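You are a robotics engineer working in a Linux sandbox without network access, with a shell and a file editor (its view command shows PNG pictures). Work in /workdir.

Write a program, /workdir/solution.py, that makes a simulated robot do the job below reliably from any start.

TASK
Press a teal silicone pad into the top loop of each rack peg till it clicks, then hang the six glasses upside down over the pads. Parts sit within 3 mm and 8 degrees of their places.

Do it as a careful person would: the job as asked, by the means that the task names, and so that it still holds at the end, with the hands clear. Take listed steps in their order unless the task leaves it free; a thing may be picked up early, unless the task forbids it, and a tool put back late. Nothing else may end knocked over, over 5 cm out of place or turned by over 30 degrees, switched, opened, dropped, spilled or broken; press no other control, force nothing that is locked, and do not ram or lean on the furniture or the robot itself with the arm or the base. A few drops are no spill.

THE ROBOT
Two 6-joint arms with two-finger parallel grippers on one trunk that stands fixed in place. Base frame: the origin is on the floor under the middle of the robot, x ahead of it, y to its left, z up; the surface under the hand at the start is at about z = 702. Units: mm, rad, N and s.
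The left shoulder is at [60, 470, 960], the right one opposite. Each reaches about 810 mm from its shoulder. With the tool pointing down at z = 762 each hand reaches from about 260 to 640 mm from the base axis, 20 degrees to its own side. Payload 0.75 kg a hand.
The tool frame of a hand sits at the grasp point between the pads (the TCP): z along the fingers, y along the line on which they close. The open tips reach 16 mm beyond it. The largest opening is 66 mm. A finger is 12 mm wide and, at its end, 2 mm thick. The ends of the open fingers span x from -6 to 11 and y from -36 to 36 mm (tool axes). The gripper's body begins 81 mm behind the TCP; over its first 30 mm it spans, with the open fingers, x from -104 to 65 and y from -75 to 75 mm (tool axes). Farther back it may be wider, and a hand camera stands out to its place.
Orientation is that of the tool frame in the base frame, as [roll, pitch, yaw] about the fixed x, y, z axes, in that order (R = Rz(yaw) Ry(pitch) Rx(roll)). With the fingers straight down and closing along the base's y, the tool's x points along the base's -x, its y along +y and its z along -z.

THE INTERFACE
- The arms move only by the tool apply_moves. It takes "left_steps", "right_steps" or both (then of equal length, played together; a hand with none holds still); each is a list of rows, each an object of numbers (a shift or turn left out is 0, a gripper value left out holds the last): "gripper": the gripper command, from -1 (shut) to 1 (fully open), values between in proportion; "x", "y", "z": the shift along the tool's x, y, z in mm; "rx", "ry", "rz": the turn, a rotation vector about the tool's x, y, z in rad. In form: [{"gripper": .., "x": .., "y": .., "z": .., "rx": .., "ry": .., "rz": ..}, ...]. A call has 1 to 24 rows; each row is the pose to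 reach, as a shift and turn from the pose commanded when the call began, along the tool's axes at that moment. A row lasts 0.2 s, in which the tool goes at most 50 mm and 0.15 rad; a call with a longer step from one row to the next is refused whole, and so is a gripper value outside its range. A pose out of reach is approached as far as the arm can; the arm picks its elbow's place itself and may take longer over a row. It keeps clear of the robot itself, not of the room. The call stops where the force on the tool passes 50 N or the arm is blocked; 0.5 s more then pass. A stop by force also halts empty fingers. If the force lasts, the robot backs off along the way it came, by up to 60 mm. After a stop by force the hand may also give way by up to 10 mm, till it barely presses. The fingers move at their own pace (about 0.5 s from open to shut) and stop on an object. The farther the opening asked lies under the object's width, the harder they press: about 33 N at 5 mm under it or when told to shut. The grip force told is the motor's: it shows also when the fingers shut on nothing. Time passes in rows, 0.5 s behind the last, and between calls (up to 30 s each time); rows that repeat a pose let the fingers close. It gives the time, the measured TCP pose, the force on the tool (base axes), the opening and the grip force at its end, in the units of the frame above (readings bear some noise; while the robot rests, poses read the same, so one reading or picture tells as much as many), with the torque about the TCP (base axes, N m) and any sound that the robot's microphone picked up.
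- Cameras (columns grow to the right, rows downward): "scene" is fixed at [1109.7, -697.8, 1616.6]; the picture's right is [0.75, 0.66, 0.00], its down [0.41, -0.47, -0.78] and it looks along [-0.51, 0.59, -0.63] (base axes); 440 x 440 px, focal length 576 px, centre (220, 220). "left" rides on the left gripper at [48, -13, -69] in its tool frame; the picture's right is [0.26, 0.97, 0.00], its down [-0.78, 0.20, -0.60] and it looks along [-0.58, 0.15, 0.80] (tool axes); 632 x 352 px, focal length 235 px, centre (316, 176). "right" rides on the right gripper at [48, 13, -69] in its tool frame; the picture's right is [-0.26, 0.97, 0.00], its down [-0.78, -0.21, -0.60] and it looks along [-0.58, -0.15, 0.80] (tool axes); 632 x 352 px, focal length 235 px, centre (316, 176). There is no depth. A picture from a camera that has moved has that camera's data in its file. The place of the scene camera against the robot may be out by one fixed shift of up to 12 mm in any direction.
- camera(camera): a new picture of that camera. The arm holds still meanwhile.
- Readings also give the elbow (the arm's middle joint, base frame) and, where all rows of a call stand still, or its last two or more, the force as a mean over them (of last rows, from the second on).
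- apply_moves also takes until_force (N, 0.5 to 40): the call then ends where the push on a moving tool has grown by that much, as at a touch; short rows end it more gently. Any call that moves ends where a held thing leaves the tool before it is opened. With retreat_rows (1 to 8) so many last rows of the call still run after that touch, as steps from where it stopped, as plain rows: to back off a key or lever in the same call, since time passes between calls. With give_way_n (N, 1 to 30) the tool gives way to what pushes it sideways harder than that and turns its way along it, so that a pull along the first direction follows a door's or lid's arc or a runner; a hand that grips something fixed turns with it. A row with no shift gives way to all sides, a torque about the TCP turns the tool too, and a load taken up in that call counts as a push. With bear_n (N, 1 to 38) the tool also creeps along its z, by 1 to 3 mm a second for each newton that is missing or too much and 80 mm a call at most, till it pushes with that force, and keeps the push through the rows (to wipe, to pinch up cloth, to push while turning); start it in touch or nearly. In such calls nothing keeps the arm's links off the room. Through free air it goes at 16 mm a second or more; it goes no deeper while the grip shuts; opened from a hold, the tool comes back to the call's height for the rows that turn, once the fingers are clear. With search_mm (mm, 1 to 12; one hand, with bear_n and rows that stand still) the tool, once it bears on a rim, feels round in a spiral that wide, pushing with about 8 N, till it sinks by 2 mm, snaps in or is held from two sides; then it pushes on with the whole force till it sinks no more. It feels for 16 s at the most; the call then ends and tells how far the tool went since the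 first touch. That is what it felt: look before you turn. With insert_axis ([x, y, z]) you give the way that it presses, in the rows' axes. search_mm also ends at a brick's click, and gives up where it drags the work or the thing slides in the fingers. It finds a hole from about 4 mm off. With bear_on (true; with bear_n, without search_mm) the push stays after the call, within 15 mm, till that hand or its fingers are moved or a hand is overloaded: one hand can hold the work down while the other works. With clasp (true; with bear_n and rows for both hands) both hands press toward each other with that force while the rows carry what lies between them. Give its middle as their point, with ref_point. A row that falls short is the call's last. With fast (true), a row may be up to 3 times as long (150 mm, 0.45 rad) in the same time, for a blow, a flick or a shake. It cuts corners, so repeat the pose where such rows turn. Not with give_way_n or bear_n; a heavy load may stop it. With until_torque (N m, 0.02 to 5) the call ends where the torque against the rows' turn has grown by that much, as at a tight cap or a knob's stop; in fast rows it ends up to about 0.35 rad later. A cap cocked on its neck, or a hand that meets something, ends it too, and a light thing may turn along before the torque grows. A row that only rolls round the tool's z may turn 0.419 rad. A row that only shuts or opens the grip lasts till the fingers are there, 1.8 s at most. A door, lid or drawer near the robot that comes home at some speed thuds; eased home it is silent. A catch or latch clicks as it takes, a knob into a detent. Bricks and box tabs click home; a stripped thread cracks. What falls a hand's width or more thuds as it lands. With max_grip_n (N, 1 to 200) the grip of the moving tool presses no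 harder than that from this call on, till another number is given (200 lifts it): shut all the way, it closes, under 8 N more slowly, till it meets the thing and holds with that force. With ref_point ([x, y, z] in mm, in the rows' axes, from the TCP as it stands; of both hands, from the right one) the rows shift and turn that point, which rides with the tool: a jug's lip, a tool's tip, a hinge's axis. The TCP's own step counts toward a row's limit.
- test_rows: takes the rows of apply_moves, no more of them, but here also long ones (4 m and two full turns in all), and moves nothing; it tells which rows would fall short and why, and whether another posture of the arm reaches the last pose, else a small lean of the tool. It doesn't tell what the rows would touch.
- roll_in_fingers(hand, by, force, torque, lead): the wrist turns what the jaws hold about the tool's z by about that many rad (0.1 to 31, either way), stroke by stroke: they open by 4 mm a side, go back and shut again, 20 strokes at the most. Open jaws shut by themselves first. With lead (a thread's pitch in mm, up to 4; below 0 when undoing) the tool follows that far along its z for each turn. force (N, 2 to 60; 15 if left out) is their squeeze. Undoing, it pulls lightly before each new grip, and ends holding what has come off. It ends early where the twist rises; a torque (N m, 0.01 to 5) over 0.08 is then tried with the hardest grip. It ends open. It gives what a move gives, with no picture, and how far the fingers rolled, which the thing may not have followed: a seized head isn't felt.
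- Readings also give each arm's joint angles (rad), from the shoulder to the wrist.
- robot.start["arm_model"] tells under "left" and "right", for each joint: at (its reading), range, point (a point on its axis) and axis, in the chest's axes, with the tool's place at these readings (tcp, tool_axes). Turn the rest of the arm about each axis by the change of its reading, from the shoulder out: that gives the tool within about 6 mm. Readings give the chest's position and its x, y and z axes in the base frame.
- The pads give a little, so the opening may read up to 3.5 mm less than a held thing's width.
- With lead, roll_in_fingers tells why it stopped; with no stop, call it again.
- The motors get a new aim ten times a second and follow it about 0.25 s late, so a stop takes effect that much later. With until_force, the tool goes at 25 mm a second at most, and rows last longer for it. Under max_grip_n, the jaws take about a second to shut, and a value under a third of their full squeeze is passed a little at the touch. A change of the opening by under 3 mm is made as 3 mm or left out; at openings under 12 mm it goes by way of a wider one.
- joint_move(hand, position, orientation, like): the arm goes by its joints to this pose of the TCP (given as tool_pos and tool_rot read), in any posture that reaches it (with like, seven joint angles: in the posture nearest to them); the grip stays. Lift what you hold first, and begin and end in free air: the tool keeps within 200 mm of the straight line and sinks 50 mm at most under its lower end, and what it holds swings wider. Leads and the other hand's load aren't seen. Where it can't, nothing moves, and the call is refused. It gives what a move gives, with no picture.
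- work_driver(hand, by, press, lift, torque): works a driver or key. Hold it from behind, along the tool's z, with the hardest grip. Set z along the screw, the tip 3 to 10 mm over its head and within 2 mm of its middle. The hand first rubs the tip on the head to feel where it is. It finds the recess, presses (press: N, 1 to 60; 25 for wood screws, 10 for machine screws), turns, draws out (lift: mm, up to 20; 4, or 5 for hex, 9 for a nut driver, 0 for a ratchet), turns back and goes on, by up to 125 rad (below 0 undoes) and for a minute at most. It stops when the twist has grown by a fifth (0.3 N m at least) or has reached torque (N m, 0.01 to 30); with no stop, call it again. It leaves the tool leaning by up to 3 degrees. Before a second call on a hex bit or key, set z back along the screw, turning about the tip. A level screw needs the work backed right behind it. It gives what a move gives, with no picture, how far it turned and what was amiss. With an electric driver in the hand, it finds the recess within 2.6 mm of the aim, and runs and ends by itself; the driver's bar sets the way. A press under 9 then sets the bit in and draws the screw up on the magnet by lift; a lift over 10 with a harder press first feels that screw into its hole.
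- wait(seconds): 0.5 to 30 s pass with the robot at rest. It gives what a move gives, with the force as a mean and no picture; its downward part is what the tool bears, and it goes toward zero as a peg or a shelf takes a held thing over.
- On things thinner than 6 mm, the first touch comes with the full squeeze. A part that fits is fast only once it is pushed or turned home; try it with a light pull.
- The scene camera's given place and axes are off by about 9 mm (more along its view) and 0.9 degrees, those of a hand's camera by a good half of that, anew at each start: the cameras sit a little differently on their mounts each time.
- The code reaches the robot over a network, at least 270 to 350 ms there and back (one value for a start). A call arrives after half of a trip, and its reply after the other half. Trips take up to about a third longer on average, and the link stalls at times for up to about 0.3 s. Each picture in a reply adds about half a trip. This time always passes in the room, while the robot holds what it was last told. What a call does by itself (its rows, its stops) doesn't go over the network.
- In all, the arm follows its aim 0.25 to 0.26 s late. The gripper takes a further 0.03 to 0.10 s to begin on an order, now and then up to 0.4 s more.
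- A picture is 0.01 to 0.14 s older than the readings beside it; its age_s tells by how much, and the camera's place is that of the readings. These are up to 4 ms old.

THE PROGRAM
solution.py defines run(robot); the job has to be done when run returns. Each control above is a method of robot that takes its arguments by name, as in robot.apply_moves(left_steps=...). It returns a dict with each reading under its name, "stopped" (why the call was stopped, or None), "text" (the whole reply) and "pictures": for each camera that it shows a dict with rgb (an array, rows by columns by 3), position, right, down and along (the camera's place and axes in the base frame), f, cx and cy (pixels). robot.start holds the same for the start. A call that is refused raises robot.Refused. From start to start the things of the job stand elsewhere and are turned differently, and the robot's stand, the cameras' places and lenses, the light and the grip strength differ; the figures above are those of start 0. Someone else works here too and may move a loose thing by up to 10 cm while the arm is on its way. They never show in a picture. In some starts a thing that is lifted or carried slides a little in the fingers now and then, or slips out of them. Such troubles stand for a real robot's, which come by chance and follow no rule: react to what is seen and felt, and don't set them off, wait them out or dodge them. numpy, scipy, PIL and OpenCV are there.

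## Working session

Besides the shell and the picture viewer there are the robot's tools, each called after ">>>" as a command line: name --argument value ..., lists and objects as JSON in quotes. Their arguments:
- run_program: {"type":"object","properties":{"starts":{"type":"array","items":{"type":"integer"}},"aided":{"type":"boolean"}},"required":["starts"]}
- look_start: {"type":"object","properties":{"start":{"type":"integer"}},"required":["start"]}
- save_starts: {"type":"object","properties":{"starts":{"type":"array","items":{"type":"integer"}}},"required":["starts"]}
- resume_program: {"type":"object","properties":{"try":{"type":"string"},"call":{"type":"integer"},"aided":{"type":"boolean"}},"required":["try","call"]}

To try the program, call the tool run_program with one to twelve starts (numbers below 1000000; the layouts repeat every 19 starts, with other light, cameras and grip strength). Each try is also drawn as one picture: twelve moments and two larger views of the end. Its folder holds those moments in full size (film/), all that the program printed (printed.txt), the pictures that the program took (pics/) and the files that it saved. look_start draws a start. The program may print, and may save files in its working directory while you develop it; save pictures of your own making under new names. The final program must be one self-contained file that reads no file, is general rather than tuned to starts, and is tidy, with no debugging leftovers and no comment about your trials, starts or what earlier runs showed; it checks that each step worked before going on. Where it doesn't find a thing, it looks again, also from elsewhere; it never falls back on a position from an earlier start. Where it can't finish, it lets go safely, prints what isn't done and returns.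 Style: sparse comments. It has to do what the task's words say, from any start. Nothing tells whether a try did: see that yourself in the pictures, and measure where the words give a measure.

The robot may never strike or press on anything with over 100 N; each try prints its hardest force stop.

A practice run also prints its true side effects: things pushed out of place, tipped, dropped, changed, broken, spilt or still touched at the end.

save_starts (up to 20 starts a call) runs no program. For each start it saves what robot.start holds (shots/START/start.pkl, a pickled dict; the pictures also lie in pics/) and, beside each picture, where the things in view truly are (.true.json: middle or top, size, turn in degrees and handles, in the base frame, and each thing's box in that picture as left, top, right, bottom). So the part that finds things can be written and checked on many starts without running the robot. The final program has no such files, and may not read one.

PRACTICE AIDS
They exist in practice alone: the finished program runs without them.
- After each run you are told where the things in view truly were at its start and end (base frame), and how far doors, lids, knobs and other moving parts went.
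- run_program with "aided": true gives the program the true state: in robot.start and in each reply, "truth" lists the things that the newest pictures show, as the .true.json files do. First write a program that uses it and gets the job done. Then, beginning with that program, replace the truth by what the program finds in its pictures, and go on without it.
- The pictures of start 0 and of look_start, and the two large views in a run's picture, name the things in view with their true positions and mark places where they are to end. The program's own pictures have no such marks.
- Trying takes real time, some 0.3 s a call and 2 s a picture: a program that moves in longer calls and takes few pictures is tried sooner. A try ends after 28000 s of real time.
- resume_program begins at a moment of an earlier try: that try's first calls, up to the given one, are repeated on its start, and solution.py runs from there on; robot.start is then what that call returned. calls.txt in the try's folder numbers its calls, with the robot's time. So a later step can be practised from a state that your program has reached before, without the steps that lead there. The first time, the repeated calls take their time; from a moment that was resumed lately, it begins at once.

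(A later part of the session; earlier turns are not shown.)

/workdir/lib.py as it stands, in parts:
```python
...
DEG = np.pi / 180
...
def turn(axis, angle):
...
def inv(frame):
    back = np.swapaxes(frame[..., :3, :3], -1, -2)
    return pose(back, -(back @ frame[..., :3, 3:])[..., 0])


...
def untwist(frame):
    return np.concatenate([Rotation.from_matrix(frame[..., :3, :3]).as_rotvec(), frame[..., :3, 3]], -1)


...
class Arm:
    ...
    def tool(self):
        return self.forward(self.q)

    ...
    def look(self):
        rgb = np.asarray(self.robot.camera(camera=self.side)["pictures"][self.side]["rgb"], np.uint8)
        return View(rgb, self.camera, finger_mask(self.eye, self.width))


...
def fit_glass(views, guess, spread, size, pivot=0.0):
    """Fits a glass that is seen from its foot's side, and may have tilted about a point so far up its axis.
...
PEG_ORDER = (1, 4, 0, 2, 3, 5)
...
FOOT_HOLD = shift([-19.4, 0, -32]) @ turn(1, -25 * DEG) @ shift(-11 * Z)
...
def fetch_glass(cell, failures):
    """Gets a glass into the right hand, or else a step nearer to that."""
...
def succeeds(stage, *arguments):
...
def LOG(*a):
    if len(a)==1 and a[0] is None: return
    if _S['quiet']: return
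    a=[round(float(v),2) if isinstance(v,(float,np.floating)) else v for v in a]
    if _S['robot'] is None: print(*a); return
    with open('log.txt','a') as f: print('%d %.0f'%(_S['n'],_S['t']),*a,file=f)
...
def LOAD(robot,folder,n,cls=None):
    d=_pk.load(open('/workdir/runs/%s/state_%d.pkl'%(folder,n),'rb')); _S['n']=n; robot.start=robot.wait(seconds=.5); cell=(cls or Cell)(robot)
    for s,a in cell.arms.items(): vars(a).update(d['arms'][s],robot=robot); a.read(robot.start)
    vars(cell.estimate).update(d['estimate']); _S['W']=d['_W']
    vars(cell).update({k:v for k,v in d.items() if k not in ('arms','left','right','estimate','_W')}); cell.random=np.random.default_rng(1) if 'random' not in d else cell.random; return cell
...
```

```bash
cd /workdir && python build.py && cat src/i_pads.py | sed -n 92,229p
```

```text
    tools = cap_grips(cell, pad, *grid(spins, leans).T)
    for arm in (cell.right, cell.left):
        grip = cell.choose_low(arm, tools, 52, 50 * angle_between(tools[:, :3, 2], -pad[:3, 2]))
        if grip is not None:
            cell.travel(arm, shift(60 * Z) @ grip, width=52)
            return arm, grip
    raise Failed("a pad lies where no hand can get at it")


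def check_pad(cell, arm, view):
    seen, quality = fit_pad(view, arm.tool @ arm.pad, (0.002, 0.002, 0.002, 2.5, 0.7, 1.5), cell.size)
    LOG('  held', untwist(inv(arm.tool @ arm.pad) @ seen)[3:], quality, arm.width)
    KEEP('held', view=view, seen=seen, size=cell.size)
    if quality < 0.5 or arm.width < 20:
        raise Failed("a pad doesn't sit right between the fingers")
    arm.pad = inv(arm.tool) @ seen
    return arm.pad


def lift_pad(cell, arm, pad, grip):
    with arm.dip():
        arm.line(shift(25 * Z) @ grip, shift(1.5 * Z) @ grip, speed=70)
        arm.settle(grip, (0.9, 1.8, 0.9))
        view = arm.look()
        seen, quality = fit_pad(view, pad, (0.002, 0.002, 0.002, 1.5, 1.5, 1), cell.size)
        LOG('  between', (seen - pad)[:3, 3], quality)
        KEEP('between', view=view, seen=seen, size=cell.size)
        if quality < 0.5 or norm((seen - pad)[:3, 3]) > 5:
            raise Failed("a pad has moved")
        held = inv(arm.tool) @ seen
        arm.pad = frame_along(unit(held[:3, 2] * [1, abs(pad[2, 2]), 1]), held[:3, 3] * [1, 0, 1])
        arm.grip(0)
        LOG('  gripped', arm.width)
    check_pad(cell, arm, arm.look())
    return arm


def take_pad(cell, index):
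    """Lifts a loose pad. Returns the arm that holds it."""
    pad = resting_pad(cell, cell.pads.pop(index), 0, 0)
    for _ in range(4):
        arm, grip = go_over_pad(cell, pad)
        view, expected = arm.look(), pad
        spots = [spot for spot in cell.spot_loose_pads([view]) if nearest(spot, cell.pads) > 20] or [pad[:3, 3]]
        pad, quality = find_pad(cell, view, spots[np.argmin(nearest(spots, pad[:3, 3]))])
        moved = (pad - expected)[:3, 3]
        LOG('pad', arm.side, pad[:3, 3], moved, quality, 'lean', angle_between(grip[:3, 2], -Z) / DEG, pad[:3, 2] if pad[2, 2] < 0.5 else '')
        KEEP('pad', view=view, seen=pad, size=cell.size)
        if quality > 0.6 and norm(moved) < 12 and angle_between(pad[:3, 2], expected[:3, 2]) < 8 * DEG:
            return lift_pad(cell, arm, pad, shift(moved) @ grip)
    raise Failed("a pad isn't where it was seen")


def pad_on_loop(cell, arm, peg):
    """The pose of the pad on the loop under a hand, or None."""
    view = arm.look()
    level = cell.sight_rack(arm, view) @ shift(cell.seat(peg) + 2 * Z)
    if sample(teal(view.rgb), project(inv(level) @ view.camera, ring(9, -4, 24))[None]).clip(0, 0.3).mean() < 0.15:
        return None
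    return fit_pad(view, level, (0.002, 0.25, 0.002, 4, 4, 1.5), cell.size)[0]


def clear_loop(cell, peg):
    """If a pad lies loose on a loop, takes it off and sets it on the table."""
    pad = cell.rack @ shift(cell.seat(peg))
    for _ in range(2):
        arm, grip = go_over_pad(cell, pad)
        expected, pad = pad, pad_on_loop(cell, arm, peg)
        if pad is None:
            return
        LOG('  perched', untwist(inv(expected) @ pad) * [57, 57, 57, 1, 1, 1])
    set_aside(cell, lift_pad(cell, arm, pad, shift((pad - expected)[:3, 3]) @ grip))


def push_home(arm, tool):
    """Touches down right over a pose, then presses harder and harder till there is a click or the fingers slide."""
    target, arm.heard = place(tool, TIP), ""
    for allowed in (1.3, 1.4, 1.6, 1.9, np.inf):
        arm.settle(shift(9.5 * Z) @ tool, (0.6, 0.6, 1.5))
        arm.line(shift(3 * Z) @ tool, speed=12, loaded=True)
        LOG('   touch', place(arm.tool, TIP) - target)
        if nearest(place(arm.tool, TIP), target) < allowed + 0.5:
            arm.push(tool, -5 * Z)
            LOG('   push', 5, place(arm.tool, TIP) - target, arm.force, arm.width)
        touch = place(arm.tool, TIP)
        if nearest(touch, target) < allowed or "snap" in arm.heard:
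            break
        tool = shift((target - touch) * [0.5, 0.5, 0]) @ tool
    for force in (12, 19, 26, 33, 39):
        if "snap" in arm.heard or place(arm.tool, TIP)[2] < touch[2] - 2.5:
            break
        arm.push(tool, -force * Z)
        LOG('   push', force, place(arm.tool, TIP) - target, arm.force, arm.width)
    arm.push(arm.tool, -2 * Z)


def press_on_loop(cell, peg):
    """Presses the pad in the right hand into a peg's loop or, with the fingertips, the pad that lies there.
    Tells whether it clicked. Lest the pad tip toward the loop's open side, the jaws close across the handle."""
    arm = cell.right
    held, width = (shift(TIP) @ turn(1, np.pi), 14) if arm.pad is None else (arm.pad, 44)
    tools = shift(cell.seat(peg) + 0.8 * np.sign(LOOPS[peg, 0]) * X) @ turn(2, SPINS) @ inv(held)
    tool = cell.choose_low(arm, cell.rack @ tools, width, 150 * np.maximum(np.abs(tools[:, 1, 1]), 0.6))
    if tool is None:
        raise Failed("a peg is out of reach")
    seated = inv(cell.rack) @ tool @ held
    LOG('press', peg, width, heading_of((inv(cell.rack) @ tool)[:3, 1]) / DEG, cell.room(arm, tool[None], width), arm.leeway(tool))
    cell.travel(arm, shift(60 * Z) @ tool, width)
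    with arm.dip():
        arm.line(shift(14 * Z) @ tool, speed=60)
        view = arm.look()
        held = held if arm.pad is None else check_pad(cell, arm, view)
        with suppress(Failed):
            push_home(arm, cell.sight_rack(arm, view) @ seated @ inv(held))
        arm.release(width)
    pad, clicked = pad_on_loop(cell, arm, peg), "snap" in arm.heard
    LOG('  lies', pad is not None and untwist(inv(cell.rack @ shift(cell.seat(peg))) @ pad) * [57, 57, 57, 1, 1, 1])
    if not clicked and (pad is None or nearest(pad[:3, 3], place(cell.rack, cell.seat(peg))) > 3):
        raise Failed("a pad doesn't stay in its loop")
    return clicked


def fit_next_pad(cell, failures):
    if len(cell.padded) == 6:
        return True
    peg = min(set(range(6)) - cell.padded)
    if failures:
        clear_loop(cell, peg)
    if not cell.pads:
        raise Failed("a pad wasn't found")
    arm = take_pad(cell, -failures % len(cell.pads))
    if arm is cell.left or angle_between(arm.pad[:3, 2], -Z) > 20 * DEG:
        set_aside(cell, arm)
    elif any(press_on_loop(cell, peg) for _ in range(2)):
        cell.padded.add(peg)
    else:
        raise Failed("a pad doesn't click in")
    return False
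```

>>> run_program --starts '[101,102,110,111,112,113,114,115,116,117]' --aided true

```text
start 101: the program ran to its end; ended at 1988 s after 877 calls; force stops 0; side effects: none; picture: runs/109_start101/film.png
truly, at the start (base frame, mm): embossed glass middle [402.0, 429.0, 760.0], turned -114.0 degrees; embossed glass middle [506.0, 563.0, 760.0], turned -70.0 degrees; embossed glass middle [433.0, 274.0, 760.0], turned 77.0 degrees; embossed glass middle [570.0, 280.0, 760.0], turned 38.0 degrees; embossed glass middle [592.0, 422.0, 760.0], turned 63.0 degrees; embossed glass middle [763.0, 236.0, 760.0], turned 87.0 degrees; silicone pad middle [488.0, -210.0, 716.0], turned -108.0 degrees; silicone pad middle [448.0, 93.0, 716.0], turned 14.0 degrees; silicone pad middle [393.0, -197.0, 716.0], turned 87.0 degrees; silicone pad middle [583.0, -144.0, 716.0], turned 146.0 degrees; silicone pad middle [457.0, -8.0, 716.0], turned 178.0 degrees; silicone pad middle [553.0, -226.0, 716.0], turned -79.0 degrees; glass rack middle [609.0, 81.0, 823.0], turned -80.0 degrees; drip tray middle [609.0, 81.0, 716.0], turned -80.0 degrees
truly, at the end (base frame, mm): embossed glass middle [662.0, 68.0, 843.0], turned -71.0 degrees; embossed glass middle [671.0, 164.0, 843.0], turned 69.0 degrees; embossed glass middle [535.0, 80.0, 843.0], turned 83.0 degrees; embossed glass middle [526.0, -13.0, 843.0], turned 8.0 degrees; embossed glass middle [655.0, -23.0, 843.0], turned -28.0 degrees; embossed glass middle [543.0, 173.0, 843.0], turned -160.0 degrees; tea box flap middle [653.0, -367.0, 784.0], turned to 144.7 degrees (shut 0.0, open 160.0); crisp box middle [592.0, -468.0, 730.0], turned -101.0 degrees
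truly, parts that move: tea box flap turns from 0 (shut) to 160 (open) degrees: 144.7 at the start, 144.7 to 144.7 on the way, 144.7 at the end; left table drawer slides from 0 (shut) to 440 (open) mm: 78.6 at the start, 78.6 to 78.6 on the way, 78.6 at the end

start 102: the program ran to its end; ended at 3723 s after 1645 calls; force stops 0; side effects: glass broken; picture: runs/109_start102/film.png
truly, at the start (base frame, mm): embossed glass middle [473.0, 445.0, 747.0], turned 47.0 degrees; embossed glass middle [676.0, 390.0, 747.0], turned -178.0 degrees; embossed glass middle [382.0, 210.0, 747.0], turned 95.0 degrees; embossed glass middle [612.0, 133.0, 747.0], turned 13.0 degrees; embossed glass middle [651.0, 253.0, 747.0], turned 76.0 degrees; embossed glass middle [533.0, 236.0, 747.0], turned 7.0 degrees; silicone pad middle [541.0, -317.0, 703.0], turned 0.0 degrees; silicone pad middle [436.0, -158.0, 703.0], turned 127.0 degrees; silicone pad middle [285.0, -168.0, 703.0], turned -75.0 degrees; silicone pad middle [459.0, -297.0, 703.0], turned -115.0 degrees; silicone pad middle [443.0, -237.0, 703.0], turned -88.0 degrees; silicone pad middle [550.0, -384.0, 703.0], turned -99.0 degrees; glass rack middle [578.0, -60.0, 810.0], turned -83.0 degrees
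truly, at the end (base frame, mm): embossed glass middle [508.0, -63.0, 835.0], turned 136.0 degrees; embossed glass middle [640.0, -151.0, 831.0], turned 107.0 degrees; embossed glass middle [636.0, -59.0, 834.0], turned -113.0 degrees; embossed glass middle [507.0, 32.0, 838.0], turned -111.0 degrees; embossed glass middle [636.0, 35.0, 837.0], turned -38.0 degrees; embossed glass middle [7487.0, -4367.0, -60048.0], turned 132.0 degrees; silicone pad middle [511.0, -157.0, 867.0], turned -50.0 degrees
truly, parts that move: tea box flap turns from 0 (shut) to 160 (open) degrees: 119.5 at the start, 119.5 to 119.5 on the way, 119.5 at the end; left table drawer slides from 0 (shut) to 440 (open) mm: 76.9 at the start, 76.9 to 76.9 on the way, 76.9 at the end
Broke off a step: a glass wasn't found
Broke off a step: a glass wasn't found
Not done: 1 glasses aren't hung

start 110: the program ran to its end; ended at 2330 s after 1008 calls; force stops 1, the hardest at 52 N; side effects: none; picture: runs/109_start110/film.png
truly, at the start (base frame, mm): embossed glass middle [374.0, 353.0, 750.0], turned -90.0 degrees; embossed glass middle [483.0, 402.0, 750.0], turned -63.0 degrees; embossed glass middle [394.0, 201.0, 750.0], turned -129.0 degrees; embossed glass middle [548.0, 200.0, 750.0], turned 7.0 degrees; embossed glass middle [626.0, 347.0, 750.0], turned -157.0 degrees; embossed glass middle [653.0, 201.0, 750.0], turned 111.0 degrees; silicone pad middle [564.0, -206.0, 706.0], turned 81.0 degrees; silicone pad middle [450.0, -174.0, 706.0], turned -151.0 degrees; silicone pad middle [317.0, -108.0, 706.0], turned -65.0 degrees; silicone pad middle [446.0, -9.0, 706.0], turned 32.0 degrees; silicone pad middle [486.0, -283.0, 706.0], turned 22.0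 degrees; silicone pad middle [542.0, -272.0, 706.0], turned 96.0 degrees
truly, at the end (base frame, mm): 
truly, parts that move: tea box flap turns from 0 (shut) to 160 (open) degrees: 152.1 at the start, 152.1 to 152.1 on the way, 152.1 at the end; bottle flip cap turns from 0 (shut) to 150 (open) degrees: 139.4 at the start, 139.4 to 139.4 on the way, 139.4 at the end; left table drawer slides from 0 (shut) to 440 (open) mm: 0 at the start, 0 to 0 on the way, 0 at the end
Broke off a step: a glass doesn't come to rest on its pad
Broke off a step: a glass doesn't come to rest on its pad
Not done: 5 glasses aren't hung

start 111: the program ran to its end; ended at 2118 s after 919 calls; force stops 0; side effects: none; picture: runs/109_start111/film.png
truly, at the start (base frame, mm): embossed glass middle [355.0, 384.0, 752.0], turned -62.0 degrees; embossed glass middle [493.0, 338.0, 752.0], turned -55.0 degrees; embossed glass middle [374.0, 166.0, 752.0], turned 133.0 degrees; embossed glass middle [509.0, 201.0, 752.0], turned 21.0 degrees; embossed glass middle [676.0, 366.0, 752.0], turned -29.0 degrees; embossed glass middle [711.0, 215.0, 752.0], turned -116.0 degrees; silicone pad middle [408.0, -72.0, 708.0], turned -167.0 degrees; silicone pad middle [445.0, -179.0, 708.0], turned 3.0 degrees; silicone pad middle [329.0, -184.0, 708.0], turned 10.0 degrees; silicone pad middle [437.0, -263.0, 708.0], turned 39.0 degrees; silicone pad middle [545.0, -239.0, 708.0], turned -104.0 degrees; silicone pad middle [530.0, -178.0, 708.0], turned 23.0 degrees; glass rack middle [564.0, 1.0, 815.0], turned -80.0 degrees; drip tray middle [564.0, 1.0, 708.0], turned -80.0 degrees
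truly, at the end (base frame, mm): embossed glass middle [634.0, -14.0, 835.0], turned -131.0 degrees; embossed glass middle [640.0, 80.0, 835.0], turned 20.0 degrees; embossed glass middle [506.0, -5.0, 835.0], turned -177.0 degrees; embossed glass middle [628.0, -106.0, 835.0], turned -27.0 degrees; embossed glass middle [513.0, 91.0, 835.0], turned -48.0 degrees; embossed glass middle [499.0, -99.0, 835.0], turned 124.0 degrees
truly, parts that move: tea box flap turns from 0 (shut) to 160 (open) degrees: 143.9 at the start, 143.9 to 143.9 on the way, 143.9 at the end

start 112: the program ran to its end; ended at 1817 s after 793 calls; force stops 0; side effects: none; picture: runs/109_start112/film.png
truly, at the start (base frame, mm): embossed glass middle [369.0, 39.0, 763.0], turned 106.0 degrees; embossed glass middle [344.0, 448.0, 763.0], turned 0.0 degrees; embossed glass middle [403.0, 315.0, 763.0], turned 163.0 degrees; embossed glass middle [509.0, 199.0, 763.0], turned 33.0 degrees; embossed glass middle [706.0, 352.0, 763.0], turned 50.0 degrees; embossed glass middle [718.0, 194.0, 763.0], turned 98.0 degrees; silicone pad middle [380.0, -131.0, 720.0], turned 99.0 degrees; silicone pad middle [488.0, -195.0, 720.0], turned 101.0 degrees; silicone pad middle [352.0, -373.0, 720.0], turned 4.0 degrees; silicone pad middle [601.0, -157.0, 720.0], turned -21.0 degrees; silicone pad middle [533.0, -327.0, 720.0], turned -28.0 degrees; silicone pad middle [495.0, -270.0, 720.0], turned -51.0 degrees; glass rack middle [554.0, 20.0, 824.0], turned -75.0 degrees; drip tray middle [554.0, 20.0, 720.0], turned -75.0 degrees
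truly, at the end (base frame, mm): embossed glass middle [616.0, 108.0, 843.0], turned -165.0 degrees; embossed glass middle [619.0, 16.0, 843.0], turned 9.0 degrees; embossed glass middle [495.0, 12.0, 843.0], turned 151.0 degrees; embossed glass middle [625.0, -75.0, 843.0], turned -28.0 degrees; embossed glass middle [492.0, 103.0, 843.0], turned 178.0 degrees; embossed glass middle [499.0, -80.0, 843.0], turned -23.0 degrees
truly, parts that move: tea box flap turns from 0 (shut) to 160 (open) degrees: 130.6 at the start, 130.6 to 130.6 on the way, 130.6 at the end; bottle flip cap turns from 0 (shut) to 150 (open) degrees: 140.8 at the start, 140.8 to 140.8 on the way, 140.8 at the end

start 113: the program ran to its end; ended at 2298 s after 1010 calls; force stops 1, the hardest at 50 N; side effects: none; picture: runs/109_start113/film.png
truly, at the start (base frame, mm): embossed glass middle [438.0, 396.0, 756.0], turned -151.0 degrees; embossed glass middle [668.0, 424.0, 756.0], turned 145.0 degrees; embossed glass middle [386.0, 41.0, 756.0], turned 57.0 degrees; embossed glass middle [646.0, 146.0, 756.0], turned 4.0 degrees; embossed glass middle [690.0, 301.0, 756.0], turned 171.0 degrees; embossed glass middle [454.0, 206.0, 756.0], turned -82.0 degrees; silicone pad middle [397.0, -367.0, 712.0], turned -165.0 degrees; silicone pad middle [418.0, -186.0, 712.0], turned 168.0 degrees; silicone pad middle [225.0, -350.0, 712.0], turned 161.0 degrees; silicone pad middle [498.0, -321.0, 712.0], turned 36.0 degrees; silicone pad middle [412.0, -70.0, 712.0], turned 40.0 degrees; silicone pad middle [510.0, -228.0, 712.0], turned -134.0 degrees; glass rack middle [558.0, -45.0, 818.0], turned -86.0 degrees; drip tray middle [558.0, -45.0, 711.0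], turned -86.0 degrees; folded paper middle [554.0, -345.0, 709.0], its own corners [[554.0, -282.0, 717.0], [549.0, -408.0, 704.0], [556.0, -408.0, 704.0], [559.0, -282.0, 717.0]], 100% lying open
truly, at the end (base frame, mm): embossed glass middle [608.0, -48.0, 839.0], turned -34.0 degrees; embossed glass middle [613.0, -141.0, 839.0], turned -21.0 degrees; embossed glass middle [604.0, 47.0, 839.0], turned -118.0 degrees; embossed glass middle [487.0, -146.0, 839.0], turned -93.0 degrees; embossed glass middle [475.0, 40.0, 839.0], turned -122.0 degrees; embossed glass middle [481.0, -55.0, 839.0], turned 49.0 degrees; tea box flap middle [546.0, -483.0, 795.0], turned to 148.7 degrees (shut 0.0, open 160.0); crisp box middle [484.0, -589.0, 727.0], turned -107.0 degrees; folded paper middle [554.0, -345.0, 709.0], its own corners [[554.0, -282.0, 717.0], [549.0, -408.0, 704.0], [556.0, -408.0, 704.0], [559.0, -282.0, 717.0]], 100% lying open
truly, parts that move: tea box flap turns from 0 (shut) to 160 (open) degrees: 148.7 at the start, 148.7 to 148.7 on the way, 148.7 at the end

start 114: the program ran to its end; ended at 4280 s after 1877 calls; force stops 1, the hardest at 50 N; side effects: none; picture: runs/109_start114/film.png
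truly, at the start (base frame, mm): embossed glass middle [382.0, 405.0, 754.0], turned -75.0 degrees; embossed glass middle [507.0, 433.0, 754.0], turned -70.0 degrees; embossed glass middle [414.0, 233.0, 754.0], turned -18.0 degrees; embossed glass middle [552.0, 224.0, 754.0], turned 31.0 degrees; embossed glass middle [694.0, 382.0, 754.0], turned 76.0 degrees; embossed glass middle [756.0, 221.0, 754.0], turned -162.0 degrees; silicone pad middle [433.0, -37.0, 709.0], turned 77.0 degrees; silicone pad middle [473.0, -287.0, 709.0], turned -97.0 degrees; silicone pad middle [320.0, -17.0, 709.0], turned -104.0 degrees; silicone pad middle [406.0, -137.0, 709.0], turned 27.0 degrees; silicone pad middle [473.0, -222.0, 709.0], turned 86.0 degrees; silicone pad middle [531.0, -301.0, 709.0], turned -85.0 degrees; glass rack middle [574.0, 17.0, 816.0], turned -85.0 degrees; drip tray middle [574.0, 17.0, 709.0], turned -85.0 degrees
truly, at the end (base frame, mm): embossed glass middle [634.0, -7.0, 836.0], turned -112.0 degrees; embossed glass middle [633.0, 87.0, 836.0], turned 65.0 degrees; embossed glass middle [512.0, -10.0, 836.0], turned 171.0 degrees; embossed glass middle [641.0, -103.0, 836.0], turned -13.0 degrees; embossed glass middle [513.0, 84.0, 836.0], turned -139.0 degrees; embossed glass middle [796.0, 401.0, 740.0], turned 164.0 degrees; silicone pad middle [504.0, -116.0, 871.0], turned -95.0 degrees; crisp box middle [517.0, -528.0, 724.0], turned -106.0 degrees
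truly, parts that move: tea box flap turns from 0 (shut) to 160 (open) degrees: 147.8 at the start, 147.8 to 147.8 on the way, 147.8 at the end; left table drawer slides from 0 (shut) to 440 (open) mm: 33.8 at the start, 33.8 to 33.8 on the way, 33.8 at the end; bottle flip cap turns from 0 (shut) to 150 (open) degrees: 138.2 at the start, 138.2 to 138.2 on the way, 138.2 at the end
Broke off a step: a glass lies where no hand can get at it
Broke off a step: a glass lies where no hand can get at it
Not done: 1 glasses aren't hung

start 115: the program ran to its end; ended at 1609 s after 701 calls; force stops 0; side effects: none; picture: runs/109_start115/film.png
truly, at the start (base frame, mm): embossed glass middle [371.0, 392.0, 764.0], turned 136.0 degrees; embossed glass middle [561.0, 312.0, 764.0], turned 93.0 degrees; embossed glass middle [418.0, 177.0, 764.0], turned 144.0 degrees; embossed glass middle [552.0, 142.0, 764.0], turned 24.0 degrees; embossed glass middle [695.0, 306.0, 764.0], turned 107.0 degrees; embossed glass middle [699.0, 152.0, 764.0], turned 84.0 degrees; silicone pad middle [366.0, -76.0, 720.0], turned -110.0 degrees; silicone pad middle [368.0, -395.0, 720.0], turned 88.0 degrees; silicone pad middle [212.0, -242.0, 720.0], turned -22.0 degrees; silicone pad middle [454.0, -246.0, 720.0], turned 103.0 degrees; silicone pad middle [386.0, -332.0, 720.0], turned -69.0 degrees; silicone pad middle [396.0, -205.0, 720.0], turned -6.0 degrees; glass rack middle [546.0, -65.0, 826.0], turned -91.0 degrees; drip tray middle [546.0, -65.0, 720.0], turned -91.0 degrees; folded paper middle [516.0, -364.0, 717.0], its own corners [[521.0, -301.0, 725.0], [505.0, -426.0, 712.0], [512.0, -427.0, 712.0], [526.0, -301.0, 725.0]], 100% lying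 open
truly, at the end (base frame, mm): embossed glass middle [614.0, -81.0, 847.0], turned 177.0 degrees; embossed glass middle [634.0, 11.0, 847.0], turned -148.0 degrees; embossed glass middle [489.0, -56.0, 847.0], turned 5.0 degrees; embossed glass middle [595.0, -172.0, 847.0], turned 66.0 degrees; embossed glass middle [509.0, 38.0, 847.0], turned 106.0 degrees; embossed glass middle [470.0, -146.0, 847.0], turned 151.0 degrees; folded paper middle [516.0, -364.0, 717.0], its own corners [[521.0, -301.0, 725.0], [505.0, -426.0, 712.0], [512.0, -427.0, 712.0], [526.0, -301.0, 725.0]], 100% lying open; tea box flap middle [743.0, -377.0, 1001.0], turned to 127.9 degrees (shut 0.0, open 160.0); crisp box middle [425.0, -600.0, 736.0], turned -112.0 degrees; folded paper middle [560.0, -415.0, 715.0], its own corners [[579.0, -356.0, 712.0], [534.0, -472.0, 720.0], [541.0, -475.0, 719.0], [584.0, -358.0, 712.0]], 100% lying open; folded paper middle [571.0, -453.0, 723.0], its own corners [[506.0, -454.0, 723.0], [636.0, -459.0, 725.0], [636.0, -452.0, 724.0], [506.0, -448.0, 723.0]], 100% lying open; folded paper middle [575.0, -399.0, 720.0], its own corners [[516.0, -385.0, 718.0], [600.0, -425.0, 717.0], [610.0, -390.0, 715.0], [517.0, -380.0, 717.0]], 100% lying open
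truly, parts that move: tea box flap turns from 0 (shut) to 160 (open) degrees: 127.9 at the start, 127.9 to 127.9 on the way, 127.9 at the end; left table drawer slides from 0 (shut) to 440 (open) mm: 0 at the start, 0 to 0 on the way, 0 at the end

start 116: the program ran to its end; ended at 2104 s after 964 calls; force stops 0; side effects: none; picture: runs/109_start116/film.png
truly, at the start (base frame, mm): embossed glass middle [260.0, 490.0, 761.0], turned 22.0 degrees; embossed glass middle [446.0, 540.0, 761.0], turned -26.0 degrees; embossed glass middle [372.0, 335.0, 761.0], turned 56.0 degrees; embossed glass middle [343.0, 184.0, 761.0], turned 13.0 degrees; embossed glass middle [529.0, 464.0, 761.0], turned 91.0 degrees; embossed glass middle [675.0, 287.0, 761.0], turned 121.0 degrees; silicone pad middle [417.0, -72.0, 717.0], turned 109.0 degrees; silicone pad middle [513.0, -118.0, 717.0], turned 129.0 degrees; silicone pad middle [334.0, 44.0, 717.0], turned 163.0 degrees; silicone pad middle [454.0, -173.0, 717.0], turned 102.0 degrees; silicone pad middle [593.0, -56.0, 717.0], turned -61.0 degrees; silicone pad middle [540.0, -197.0, 717.0], turned -145.0 degrees; glass rack middle [521.0, 138.0, 823.0], turned -72.0 degrees; drip tray middle [521.0, 138.0, 717.0], turned -72.0 degrees; folded paper middle [591.0, -154.0, 714.0], its own corners [[575.0, -93.0, 722.0], [601.0, -216.0, 709.0], [608.0, -215.0, 709.0], [581.0, -92.0, 722.0]], 100% lying open; folded paper middle [665.0, -66.0, 715.0], its own corners [[627.0, -138.0, 714.0], [700.0, -60.0, 709.0], [654.0, -33.0, 709.0], [622.0, -136.0, 714.0]], 100% lying open
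truly, at the end (base frame, mm): embossed glass middle [596.0, 135.0, 844.0], turned 133.0 degrees; embossed glass middle [599.0, 43.0, 844.0], turned -109.0 degrees; embossed glass middle [469.0, 133.0, 844.0], turned -67.0 degrees; embossed glass middle [595.0, 230.0, 844.0], turned 66.0 degrees; embossed glass middle [466.0, 229.0, 844.0], turned 122.0 degrees; embossed glass middle [471.0, 40.0, 844.0], turned -63.0 degrees; crisp box middle [583.0, -407.0, 733.0], turned -93.0 degrees; glass rack middle [532.0, 144.0, 823.0], turned -89.0 degrees
truly, parts that move: tea box flap turns from 0 (shut) to 160 (open) degrees: 150.3 at the start, 150.3 to 150.3 on the way, 150.3 at the end; bottle flip cap turns from 0 (shut) to 150 (open) degrees: 128 at the start, 128 to 128 on the way, 128 at the end; left table drawer slides from 0 (shut) to 440 (open) mm: 79.9 at the start, 79.9 to 79.9 on the way, 79.9 at the end

start 117: the program ran to its end; ended at 1593 s after 716 calls; force stops 0; side effects: none; picture: runs/109_start117/film.png
truly, at the start (base frame, mm): embossed glass middle [355.0, 323.0, 755.0], turned -19.0 degrees; embossed glass middle [603.0, 403.0, 755.0], turned -156.0 degrees; embossed glass middle [367.0, 165.0, 755.0], turned -87.0 degrees; embossed glass middle [492.0, 158.0, 755.0], turned 27.0 degrees; embossed glass middle [661.0, 269.0, 755.0], turned -168.0 degrees; embossed glass middle [624.0, 114.0, 755.0], turned 72.0 degrees; silicone pad middle [382.0, 63.0, 711.0], turned 65.0 degrees; silicone pad middle [562.0, -302.0, 711.0], turned 155.0 degrees; silicone pad middle [264.0, -343.0, 711.0], turned 178.0 degrees; silicone pad middle [495.0, -355.0, 711.0], turned -74.0 degrees; silicone pad middle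 [421.0, -299.0, 711.0], turned 113.0 degrees; silicone pad middle [405.0, -118.0, 711.0], turned 130.0 degrees; glass rack middle [560.0, -97.0, 817.0], turned -82.0 degrees; drip tray middle [560.0, -97.0, 710.0], turned -82.0 degrees; folded paper middle [578.0, -397.0, 708.0], its own corners [[573.0, -334.0, 716.0], [577.0, -460.0, 703.0], [584.0, -460.0, 703.0], [578.0, -334.0, 716.0]], 100% lying open; folded paper middle [673.0, -312.0, 709.0], its own corners [[601.0, -350.0, 703.0], [705.0, -326.0, 703.0], [683.0, -279.0, 703.0], [598.0, -345.0, 703.0]], 100% lying open
truly, at the end (base frame, mm): embossed glass middle [635.0, -108.0, 838.0], turned -35.0 degrees; embossed glass middle [622.0, -200.0, 838.0], turned -179.0 degrees; embossed glass middle [508.0, -90.0, 838.0], turned -137.0 degrees; embossed glass middle [648.0, -12.0, 838.0], turned -81.0 degrees; embossed glass middle [521.0, 3.0, 838.0], turned 85.0 degrees; embossed glass middle [497.0, -182.0, 838.0], turned 92.0 degrees
truly, parts that move: tea box flap turns from 0 (shut) to 160 (open) degrees: 131 at the start, 131 to 131 on the way, 131 at the end
```

```bash
cd /workdir; ./F 109 | grep -v slide: ; grep -a FINAL runs/109*/log.txt | sed 's/\[\[.*\]\]//'
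```

```text
== 109_start101
597 1323 FAILED the right hand doesn't get hold of a glass
874 1986 END [0.25 0.69 0.39 0.58 1.04 0.89]
== 109_start102
347 746 FAILED a pad has moved
637 1390 ! stopped in row 15 (right hand): the held thing left the tool; the commanded pose is now the measured one crash
637 1390 FAILED the right arm was stopped in row 15 (right hand): the held thing left the tool; the commanded pose is now the measured one
827 1837 FAILED a glass wasn't found
878 1954 FAILED a glass wasn't found
926 2066 FAILED a glass wasn't found
974 2177 FAILED a glass wasn't found
1022 2289 FAILED a glass wasn't found
1070 2400 FAILED a glass wasn't found
1118 2512 FAILED a glass wasn't found
1297 2923 FAILED a glass wasn't found
1343 3027 FAILED a glass wasn't found
1391 3138 FAILED a glass wasn't found
1439 3250 FAILED a glass wasn't found
1487 3362 FAILED a glass wasn't found
1535 3474 FAILED a glass wasn't found
1583 3587 FAILED a glass wasn't found
1642 3721 END [0.58 0.45 1.33 0.25 0.5 ]
== 109_start110
407 899 ! stopped in row 23 (right hand): the held thing left the tool; the commanded pose is now the measured one thud
407 899 FAILED the right arm was stopped in row 23 (right hand): the held thing left the tool; the commanded pose is now the measured one
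490 1093 ! stopped in row 9 (right hand): the force on the tool passed its limit at 52 N 
491 1096 FAILED the right arm was stopped in row 9 (right hand): the force on the tool passed its limit at 52 N 
507 1133 FAILED a glass doesn't come to rest on its pad
521 1169 FAILED a glass doesn't come to rest on its pad
533 1202 FAILED a glass doesn't come to rest on its pad
545 1235 FAILED a glass doesn't come to rest on its pad
557 1268 FAILED a glass doesn't come to rest on its pad
806 1856 FAILED a glass doesn't come to rest on its pad
825 1902 FAILED a glass doesn't come to rest on its pad
844 1949 FAILED a glass doesn't come to rest on its pad
863 1995 FAILED a glass doesn't come to rest on its pad
882 2041 FAILED a glass doesn't come to rest on its pad
901 2088 FAILED a glass doesn't come to rest on its pad
920 2134 FAILED a glass doesn't come to rest on its pad
1005 2328 END [1.1]
== 109_start111
916 2116 END [0.67 0.9 1.12 1.45 1.39 0.52]
== 109_start112
790 1815 END [0.11 1.02 0.54 1.37 0.3 1.47]
== 109_start113
130 304 FAILED a pad has moved
413 912 FAILED a pad doesn't stay in its loop
559 1218 ! stopped in row 4 (right hand): the force on the tool passed its limit at 50 N 
562 1223 FAILED a pad doesn't stay in its loop
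1007 2296 END [0.44 0.53 0.61 1.61 1.05 1.13]
== 109_start114
91 205 FAILED a pad has moved
410 887 FAILED a pad doesn't stay in its loop
766 1711 ! stopped in row 9 (left hand): the held thing left the tool; the commanded pose is now the measured one None
766 1711 FAILED the left arm was stopped in row 9 (left hand): the held thing left the tool; the commanded pose is now the measured one
825 1848 FAILED a glass lies where no hand can get at it
876 1963 FAILED a glass lies where no hand can get at it
927 2077 FAILED a glass lies where no hand can get at it
978 2191 FAILED a glass lies where no hand can get at it
1029 2305 FAILED a glass lies where no hand can get at it
1080 2418 FAILED a glass lies where no hand can get at it
1333 3024 FAILED a glass wasn't found
1382 3128 FAILED a glass lies where no hand can get at it
1433 3242 FAILED a glass lies where no hand can get at it
1485 3358 FAILED a glass lies where no hand can get at it
1537 3475 FAILED a glass lies where no hand can get at it
1589 3589 FAILED a glass lies where no hand can get at it
1640 3702 FAILED a glass lies where no hand can get at it
1709 3861 ! stopped in row 6 (right hand): the force on the tool passed its limit at 50 N 
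1713 3872 FAILED the right arm was stopped in row 6 (right hand): the force on the tool passed its limit at 50 N 
1874 4278 END [1.32 1.04 0.94 1.26 1.46]
== 109_start115
698 1607 END [0.09 1.26 0.2 0.34 1.17 0.45]
== 109_start116
92 205 ! stopped in row 8 (left hand): the held thing left the tool; the commanded pose is now the measured one None
92 205 FAILED the left arm was stopped in row 8 (left hand): the held thing left the tool; the commanded pose is now the measured one
119 263 FAILED a pad isn't where it was seen
405 856 FAILED a pad doesn't stay in its loop
961 2102 END [0.19 0.31 1.1 1.24 1.21 1.33]
== 109_start117
713 1591 END [0.64 0.19 1.18 0.6 1.24 1.12]
runs/109_start101/log.txt:877 1986 FINAL  max 2.7 tilts 180
runs/109_start102/log.txt:1645 3721 FINAL 5 [{'name': 'glass rack', 'centre': [572.0, -51.0, 814.0], 'size': [262.0, 171.0, 229.0], 'yaw': -89.0, 'tilt': 2, 'foot_top_z': [695.0, 934.0], 'handles': }]
runs/109_start110/log.txt:1008 2328 FINAL 0 [{'name': 'glass rack', 'centre': [408.0, -242.0, 812.0], 'size': [262.0, 171.0, 229.0], 'yaw': -122.0, 'tilt': 0, 'foot_top_z': [698.0, 927.0], 'handles': }]
runs/109_start111/log.txt:919 2116 FINAL  max 2.01 tilts 180
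runs/109_start112/log.txt:793 1815 FINAL  max 2.54 tilts 180
runs/109_start113/log.txt:1010 2296 FINAL  max 1.78 tilts 180
runs/109_start114/log.txt:1877 4278 FINAL 5 [{'name': 'glass rack', 'centre': [567.0, -13.0, 816.0], 'size': [262.0, 171.0, 229.0], 'yaw': -89.0, 'tilt': 0, 'foot_top_z': [701.0, 930.0], 'handles': }]
runs/109_start115/log.txt:701 1607 FINAL  max 1.79 tilts 180
runs/109_start116/log.txt:964 2102 FINAL  max 2.12 tilts 180
runs/109_start117/log.txt:716 1591 FINAL  max 1.5 tilts 180
```

```bash
cd /workdir; ./L 109_start102 | awk '$1>=612 && $1<=640' | cut -c1-160; echo; ./L 109_start110 | awk '$1>=385 && $1<=495' | grep -v "rim \|true" | cut -c1-160; echo; ./L 109_start114 | awk '$1>=750 && $1<=770' | cut -c1-160; echo;  ./L 109_start116 | awk '$1>=76 && $1<=100' | cut -c1-160
```

```text
613 1324 rim [536.25 236. 696.06] [(([1. , -0.5, 0. ]), 0.43)]
615 1327 rim [536.25 236. 696.06] [(([0.25, -0.5 , 0. ]), 0.41)]
618 1334 pinch 3.9
618 1334 handover 320.0 120.0 205 70.0 15.0 0.37 [0.17 0.71 1.99 1.53 1.83 2.05] [1.05 0.84 1.34 1.9 0.66 -0.65]
621 1349 offered 3.9
624 1355 foot 100 [-3.33 -1.25 -0.01 -2.29 -1.93 -1.19] 0.61
626 1358 foot 70 [0.23 0.31 -0.3 -1.27 0.45 -0.67] 0.62
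628 1362 foot 35 [0.11 0.31 -0.17 0.52 -0.15 -0.76] 0.62
631 1370 at [0.26 0.05 -0.11 0.67 -0.28 0.63]
634 1377 hang 0 23.75 5.04 0.47
637 1390 ! stopped in row 15 (right hand): the held thing left the tool; the commanded pose is now the measured one crash
637 1390 FAILED the right arm was stopped in row 15 (right hand): the held thing left the tool; the commanded pose is now the measured one
639 1394 by pads [0. 0. -0.06 -1.44 0.36 0. ] [0.92]
639 1394 true glass rack [390.0, -168.0, 810.0] est-true [-0.53 1.64 -3.14] tilt 0 yaw -136.0

385 835 pinch 2.5
385 835 handover 280.0 120.0 205 80.0 15.0 0.39 [0.19 0.59 2.34 1.67 1.75 1.92] [1.06 0.83 1.36 1.78 0.8 -0.56]
388 848 offered 2.5
391 855 foot 100 [-0.19 -6.05 -0.01 6.29 0.07 1.8 ] 0.56
393 858 foot 70 [0.28 -1.17 0. 0.86 0.85 -1.87] 0.52
395 861 foot 35 [0.4 1.26 -0.32 1.58 -0.61 -3.15] 0.53
400 871 at [-0.16 -0.2 -0.16 -0.25 0.49 -0.88]
403 878 hang 4 0.0 14.53 0.74
407 899 ! stopped in row 23 (right hand): the held thing left the tool; the commanded pose is now the measured one thud
407 899 FAILED the right arm was stopped in row 23 (right hand): the held thing left the tool; the commanded pose is now the measured one
410 905 by pads [0. 0. -0.4 -0.42 1.79 0. ] [0.75]
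449 987 grainy [[660.0, 200.0, 0.82], [550.0, 200.0, 0.81], [630.0, 350.0, 0.75], [490.0, 410.0, 0.74], [330.0, -220.0, 0.38], [440.0, -260.0, 0.27], [820.0, 65
449 987 survey 18 pads [] glasses [[654.0, 205.0], [484.0, 404.0], [550.0, 204.0], [628.0, 352.0]]
449 987 hang 4 0.0 14.53 0.75
454 1002 hung [-3.37 7.44 3.17] [-0.43 0.5 ] 0.24 off None
454 1002 TRUEOFF 4 [2.51 1.92] err None tilt 159 rack [(380.0, -230.0, -124.0)]
455 1006 glass [549.5 203.5 698.27] left lean 4.01
466 1029 pinch 3.0
466 1029 handover 280.0 120.0 205 80.0 15.0 0.4 [0.19 0.6 2.35 1.68 1.76 -1.31] [1.06 0.82 1.37 1.78 0.8 -0.56]
468 1039 offered 2.9
471 1045 foot 100 [-2. -0.76 -0.13 3.01 0.34 -4.67] 0.57
473 1048 foot 70 [-0.43 -0.37 0.26 -0.48 -1.64 3.32] 0.59
475 1052 foot 35 [-0.03 -0.11 -0.08 1.2 1.28 -0.84] 0.61
480 1062 at [-0.03 0.48 -0.15 0.42 -0.03 0.09]
483 1069 hang 4 0.0 14.53 0.75
488 1087 held [0.5 1.83 0. -1.58 0.13 1.5 ] 0.55 61.6
490 1093 ! stopped in row 9 (right hand): the force on the tool passed its limit at 52 N (the readings are from after the stop); the commanded pose is now the m
491 1096 FAILED the right arm was stopped in row 9 (right hand): the force on the tool passed its limit at 52 N (the readings are from after the stop); the comm
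494 1104 by pads [0. 0. 1.06 -6.09 12.62 0. ] [0.6]
494 1104 hang 4 0.0 12.96 0.77

750 1680 rim [756.75 218.75 704.3 ] [(([-0.5 , 1.75, 0. ]), 0.16)]
763 1703 settle 12 [-4.99 -0.53 1.78]
765 1708 pinch 7.4
765 1708 aside [412. 268. 704.3] lean 50.61
766 1711 ! stopped in row 9 (left hand): the held thing left the tool; the commanded pose is now the measured one None
766 1711 FAILED the left arm was stopped in row 9 (left hand): the held thing left the tool; the commanded pose is now the measured one
770 1721 by pads [0. 0. -0.6 -0.57 2.51 0. ] [0.81]
770 1721 true glass rack [385.0, -234.0, 816.0] est-true [-1.78 -1.42 0.76] tilt 0 yaw -120.0

84 189 survey 25 pads [[591.0, -59.0], [510.0, -120.0], [537.0, -200.0], [332.0, 44.0], [415.0, -73.0], [451.0, -175.0]] glasses [[530.0, 462.0], [372.0, 334.0]
84 189 in the way [0, 1, 3, 4, 5] [2]
84 189 glass [342.5 182.5 709.96] left lean 4.01
86 195 rim [342.5 182.5 709.96] [(([1.75, 0.25, 0. ]), 0.44), (([67., -68., 0.]), 0.21)]
86 195 true embossed [343.0, 184.0, 761.0] est-true [1.35 -1.35 0. ] tilt 0 yaw 13.0
88 198 rim [344.25 182.75 709.96] [(([-1.25, 0.25, 0. ]), 0.42)]
90 200 rim [344.25 182.75 709.96] [(([-1.25, 0.25, 0. ]), 0.38), (([-41.75, -68. , 0. ]), 0.19)]
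92 205 ! stopped in row 8 (left hand): the held thing left the tool; the commanded pose is now the measured one None
92 205 FAILED the left arm was stopped in row 8 (left hand): the held thing left the tool; the commanded pose is now the measured one
95 213 find [59, 202, 204, 111]
95 213 true glass rack [521.0, 138.0, 823.0] est-true [-0.82 -0.01 0.74] tilt 0 yaw -72.0
```

```bash
cd /workdir && grep -a SAVED runs/109_start102/log.txt | awk '$1>550 && $1<640'; grep -a SAVED runs/109_start110/log.txt | awk '$1>350 && $1<410'; cat > t/e40.py <<'E'
FROM=('109_start102',606)
def _run(robot):
    cell=LOAD(robot,*FROM); arm=cell.right
    fetch_glass(cell,0)
    f0=arm.follow
    def probe():
        v=arm.look(); seen,q=fit_glass([v],arm.tool@arm.glass,(.03,.06,.001,2,.3,1.5),cell.size); arm.glass=inv(arm.tool)@seen
        LOG('q',arm.q,'z',round(arm.tool[2,3]),'g',-(arm.tool@FOOT_HOLD)[2,:3],'w',arm.width,untwist(inv(FOOT_HOLD)@arm.glass)*[57,57,57,1,1,1],q)
    def follow(path,loaded=False,rest=2,width=None):
        probe()
        for i in range(0,len(path),4):
            f0(path[i:i+4]); probe()
    arm.follow=follow; r=robot.wait(seconds=1); LOG(r['right_grip_force'],r['right_force'],cell.size*100)
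    succeeds(go_over_peg,cell,[p for p in PEG_ORDER if p not in cell.hung][0],FOOT_HOLD,120)
E

```

```text
563 1203 SAVED 563 hang_next_glass
607 1311 SAVED 607 hang_next_glass
637 1390 SAVED 637 hang_next_glass
374 814 SAVED 374 hang_next_glass
407 899 SAVED 407 hang_next_glass
```

```bash
cd /workdir && sed -i 's/,606)/,607)/' t/e40.py && python build.py t/e40.py
```

```text
(no output)
```

>>> resume_program --try "109_start102" --call 607 --aided true

```text
start 102: the program ran to its end; ended at 1399 s after 38 calls; force stops 0; side effects: glass broken; drip tray was pushed out of place; picture: runs/110_start102/film.png
truly, at the start (base frame, mm): embossed glass middle [473.0, 445.0, 747.0], turned 47.0 degrees; embossed glass middle [676.0, 390.0, 747.0], turned -178.0 degrees; embossed glass middle [382.0, 210.0, 747.0], turned 95.0 degrees; embossed glass middle [612.0, 133.0, 747.0], turned 13.0 degrees; embossed glass middle [651.0, 253.0, 747.0], turned 76.0 degrees; embossed glass middle [533.0, 236.0, 747.0], turned 7.0 degrees; silicone pad middle [541.0, -317.0, 703.0], turned 0.0 degrees; silicone pad middle [436.0, -158.0, 703.0], turned 127.0 degrees; silicone pad middle [285.0, -168.0, 703.0], turned -75.0 degrees; silicone pad middle [459.0, -297.0, 703.0], turned -115.0 degrees; silicone pad middle [443.0, -237.0, 703.0], turned -88.0 degrees; silicone pad middle [550.0, -384.0, 703.0], turned -99.0 degrees; glass rack middle [578.0, -60.0, 810.0], turned -83.0 degrees
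truly, at the end (base frame, mm): embossed glass middle [338.0, -127.0, 830.0], turned 88.0 degrees; embossed glass middle [676.0, 390.0, 747.0], turned -178.0 degrees; embossed glass middle [427.0, -220.0, 830.0], turned -161.0 degrees; embossed glass middle [612.0, 133.0, 747.0], turned 13.0 degrees; embossed glass middle [651.0, 253.0, 747.0], turned 76.0 degrees; embossed glass middle [7491.0, -4372.0, -60050.0], turned 128.0 degrees; silicone pad middle [496.0, -154.0, 865.0], turned 30.0 degrees; silicone pad middle [272.0, -192.0, 865.0], turned -98.0 degrees; silicone pad middle [407.0, -62.0, 865.0], turned -70.0 degrees; silicone pad middle [361.0, -284.0, 865.0], turned -56.0 degrees; glass rack middle [390.0, -168.0, 810.0], turned -136.0 degrees; drip tray middle [389.0, -168.0, 703.0], turned -137.0 degrees
truly, parts that move: tea box flap turns from 0 (shut) to 160 (open) degrees: 119.5 at the start, 119.5 to 119.5 on the way, 119.5 at the end; left table drawer slides from 0 (shut) to 440 (open) mm: 76.9 at the start, 76.9 to 76.9 on the way, 76.9 at the end
Broke off a step: the right arm was stopped in row 5 (right hand): the held thing left the tool; the commanded pose is now the measured one
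```

```bash
cd /workdir; ./L 110 | tail -32
```

```text
/workdir/runs/110_start102
608 1312 glass [536. 236.5 696.72] left lean 4.01
612 1323 rim [536. 236.5 696.72] [(([0.25, -0.5 , -0.66]), 0.49)]
612 1323 true embossed [533.0, 236.0, 747.0] est-true [0.34 1.16 -2.65] tilt 0 yaw 7.0
614 1326 rim [536.25 236. 696.06] [(([0.25, -0.5 , 0. ]), 0.42)]
616 1328 rim [536.25 236. 696.06] [(([0.25, -0.5 , 0. ]), 0.4)]
619 1335 pinch 3.9
619 1335 handover 320.0 120.0 205 70.0 15.0 0.36 [0.17 0.71 1.99 1.53 1.84 2.04] [1.05 0.84 1.34 1.9 0.66 -0.65]
622 1350 offered 3.9
625 1356 foot 100 [-2.87 -0.46 -0.03 -2.7 0.03 -0.63] 0.62
627 1360 foot 70 [-0.35 -0.11 -0.07 -0.8 1.42 0.81] 0.61
629 1363 foot 35 [-0.08 -0.08 0.06 -0.21 -0.88 -1.87] 0.62
631 1369 at [0.29 0.08 0.39 -0.02 0.34 0.13]
635 1378 23.6 [5.5, 9.1, -7.7] 99.66
635 1378 hang 0 23.75 5.04 0.47
638 1387 q [1. 0.57 1.85 2.11 0.81 -1.01] z 906 g [0.13 -0.97 0.22] w 61.3 [-0.09 -1.14 -0. -1.09 0.21 -0.17] 0.48
640 1390 q [0.99 0.38 1.81 1.86 0.72 -0.66] z 994 g [0.1 -0.97 0.23] w 61.3 [-0.08 -1. 0.01 -1.07 0.25 -0.22] 0.5
642 1393 q [0.91 0.35 1.56 1.57 0.92 -0.35] z 1086 g [0.11 -0.98 0.15] w 61.3 [0.05 -0.85 0.01 -1.15 0.35 -0.07] 0.48
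644 1396 q [0.76 0.48 1.23 1.26 1.37 -0.08] z 1099 g [0.1 -0.95 0.28] w 61.3 [0.03 -0.7 0.01 -1.42 0.27 -0.05] 0.49
645 1399 ! stopped in row 5 (right hand): the held thing left the tool; the commanded pose is now the measured one crash
Broke off a step: the right arm was stopped in row 5 (right hand): the held thing left the tool; the commanded pose is now the measured one
```

```bash
cd /workdir && cat > t/e41.py <<'E'
FROM=('109_start102',607)
def _run(robot):
    cell=LOAD(robot,*FROM); arm=cell.right; arm.glass=FOOT_HOLD
    def probe():
        v=arm.look(); seen,q=fit_glass([v],arm.tool@arm.glass,(.03,.06,.001,2,.3,1.5),cell.size); arm.glass=inv(arm.tool)@seen
        LOG('q',arm.q,'z',round(arm.tool[2,3]),'g',-(arm.tool@FOOT_HOLD)[2,:3],'w',arm.width,untwist(inv(FOOT_HOLD)@arm.glass)*[57,57,57,1,1,1],q)
    probe()
    for i in range(10):
        g=arm.tool@FOOT_HOLD
        if not succeeds(arm.line,g@turn(0,6*DEG)@inv(FOOT_HOLD)): break
        probe()
E
python build.py t/e41.py
```

```text
(no output)
```

>>> resume_program --try "110_start102" --call 644 --aided true

```text
start 102: the program ran to its end; ended at 1421 s after 18 calls; force stops 0; side effects: drip tray was pushed out of place; picture: runs/111_start102/film.png
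truly, at the start (base frame, mm): embossed glass middle [473.0, 445.0, 747.0], turned 47.0 degrees; embossed glass middle [676.0, 390.0, 747.0], turned -178.0 degrees; embossed glass middle [382.0, 210.0, 747.0], turned 95.0 degrees; embossed glass middle [612.0, 133.0, 747.0], turned 13.0 degrees; embossed glass middle [651.0, 253.0, 747.0], turned 76.0 degrees; embossed glass middle [533.0, 236.0, 747.0], turned 7.0 degrees; silicone pad middle [541.0, -317.0, 703.0], turned 0.0 degrees; silicone pad middle [436.0, -158.0, 703.0], turned 127.0 degrees; silicone pad middle [285.0, -168.0, 703.0], turned -75.0 degrees; silicone pad middle [459.0, -297.0, 703.0], turned -115.0 degrees; silicone pad middle [443.0, -237.0, 703.0], turned -88.0 degrees; silicone pad middle [550.0, -384.0, 703.0], turned -99.0 degrees; glass rack middle [578.0, -60.0, 810.0], turned -83.0 degrees
truly, at the end (base frame, mm): embossed glass middle [338.0, -127.0, 830.0], turned 88.0 degrees; embossed glass middle [676.0, 390.0, 747.0], turned -178.0 degrees; embossed glass middle [427.0, -220.0, 830.0], turned -161.0 degrees; embossed glass middle [634.0, 130.0, 747.0], turned 10.0 degrees; embossed glass middle [652.0, 253.0, 747.0], turned 76.0 degrees; embossed glass middle [517.0, 565.0, 734.0], turned -69.0 degrees; silicone pad middle [496.0, -154.0, 865.0], turned 30.0 degrees; silicone pad middle [272.0, -192.0, 865.0], turned -98.0 degrees; silicone pad middle [407.0, -62.0, 865.0], turned -70.0 degrees; silicone pad middle [361.0, -284.0, 865.0], turned -56.0 degrees; glass rack middle [390.0, -168.0, 810.0], turned -136.0 degrees; drip tray middle [389.0, -168.0, 703.0], turned -137.0 degrees
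truly, parts that move: left table drawer slides from 0 (shut) to 440 (open) mm: 76.9 at the start, 76.9 to 76.9 on the way, 76.9 at the end
Broke off a step: the right arm can't reach
```

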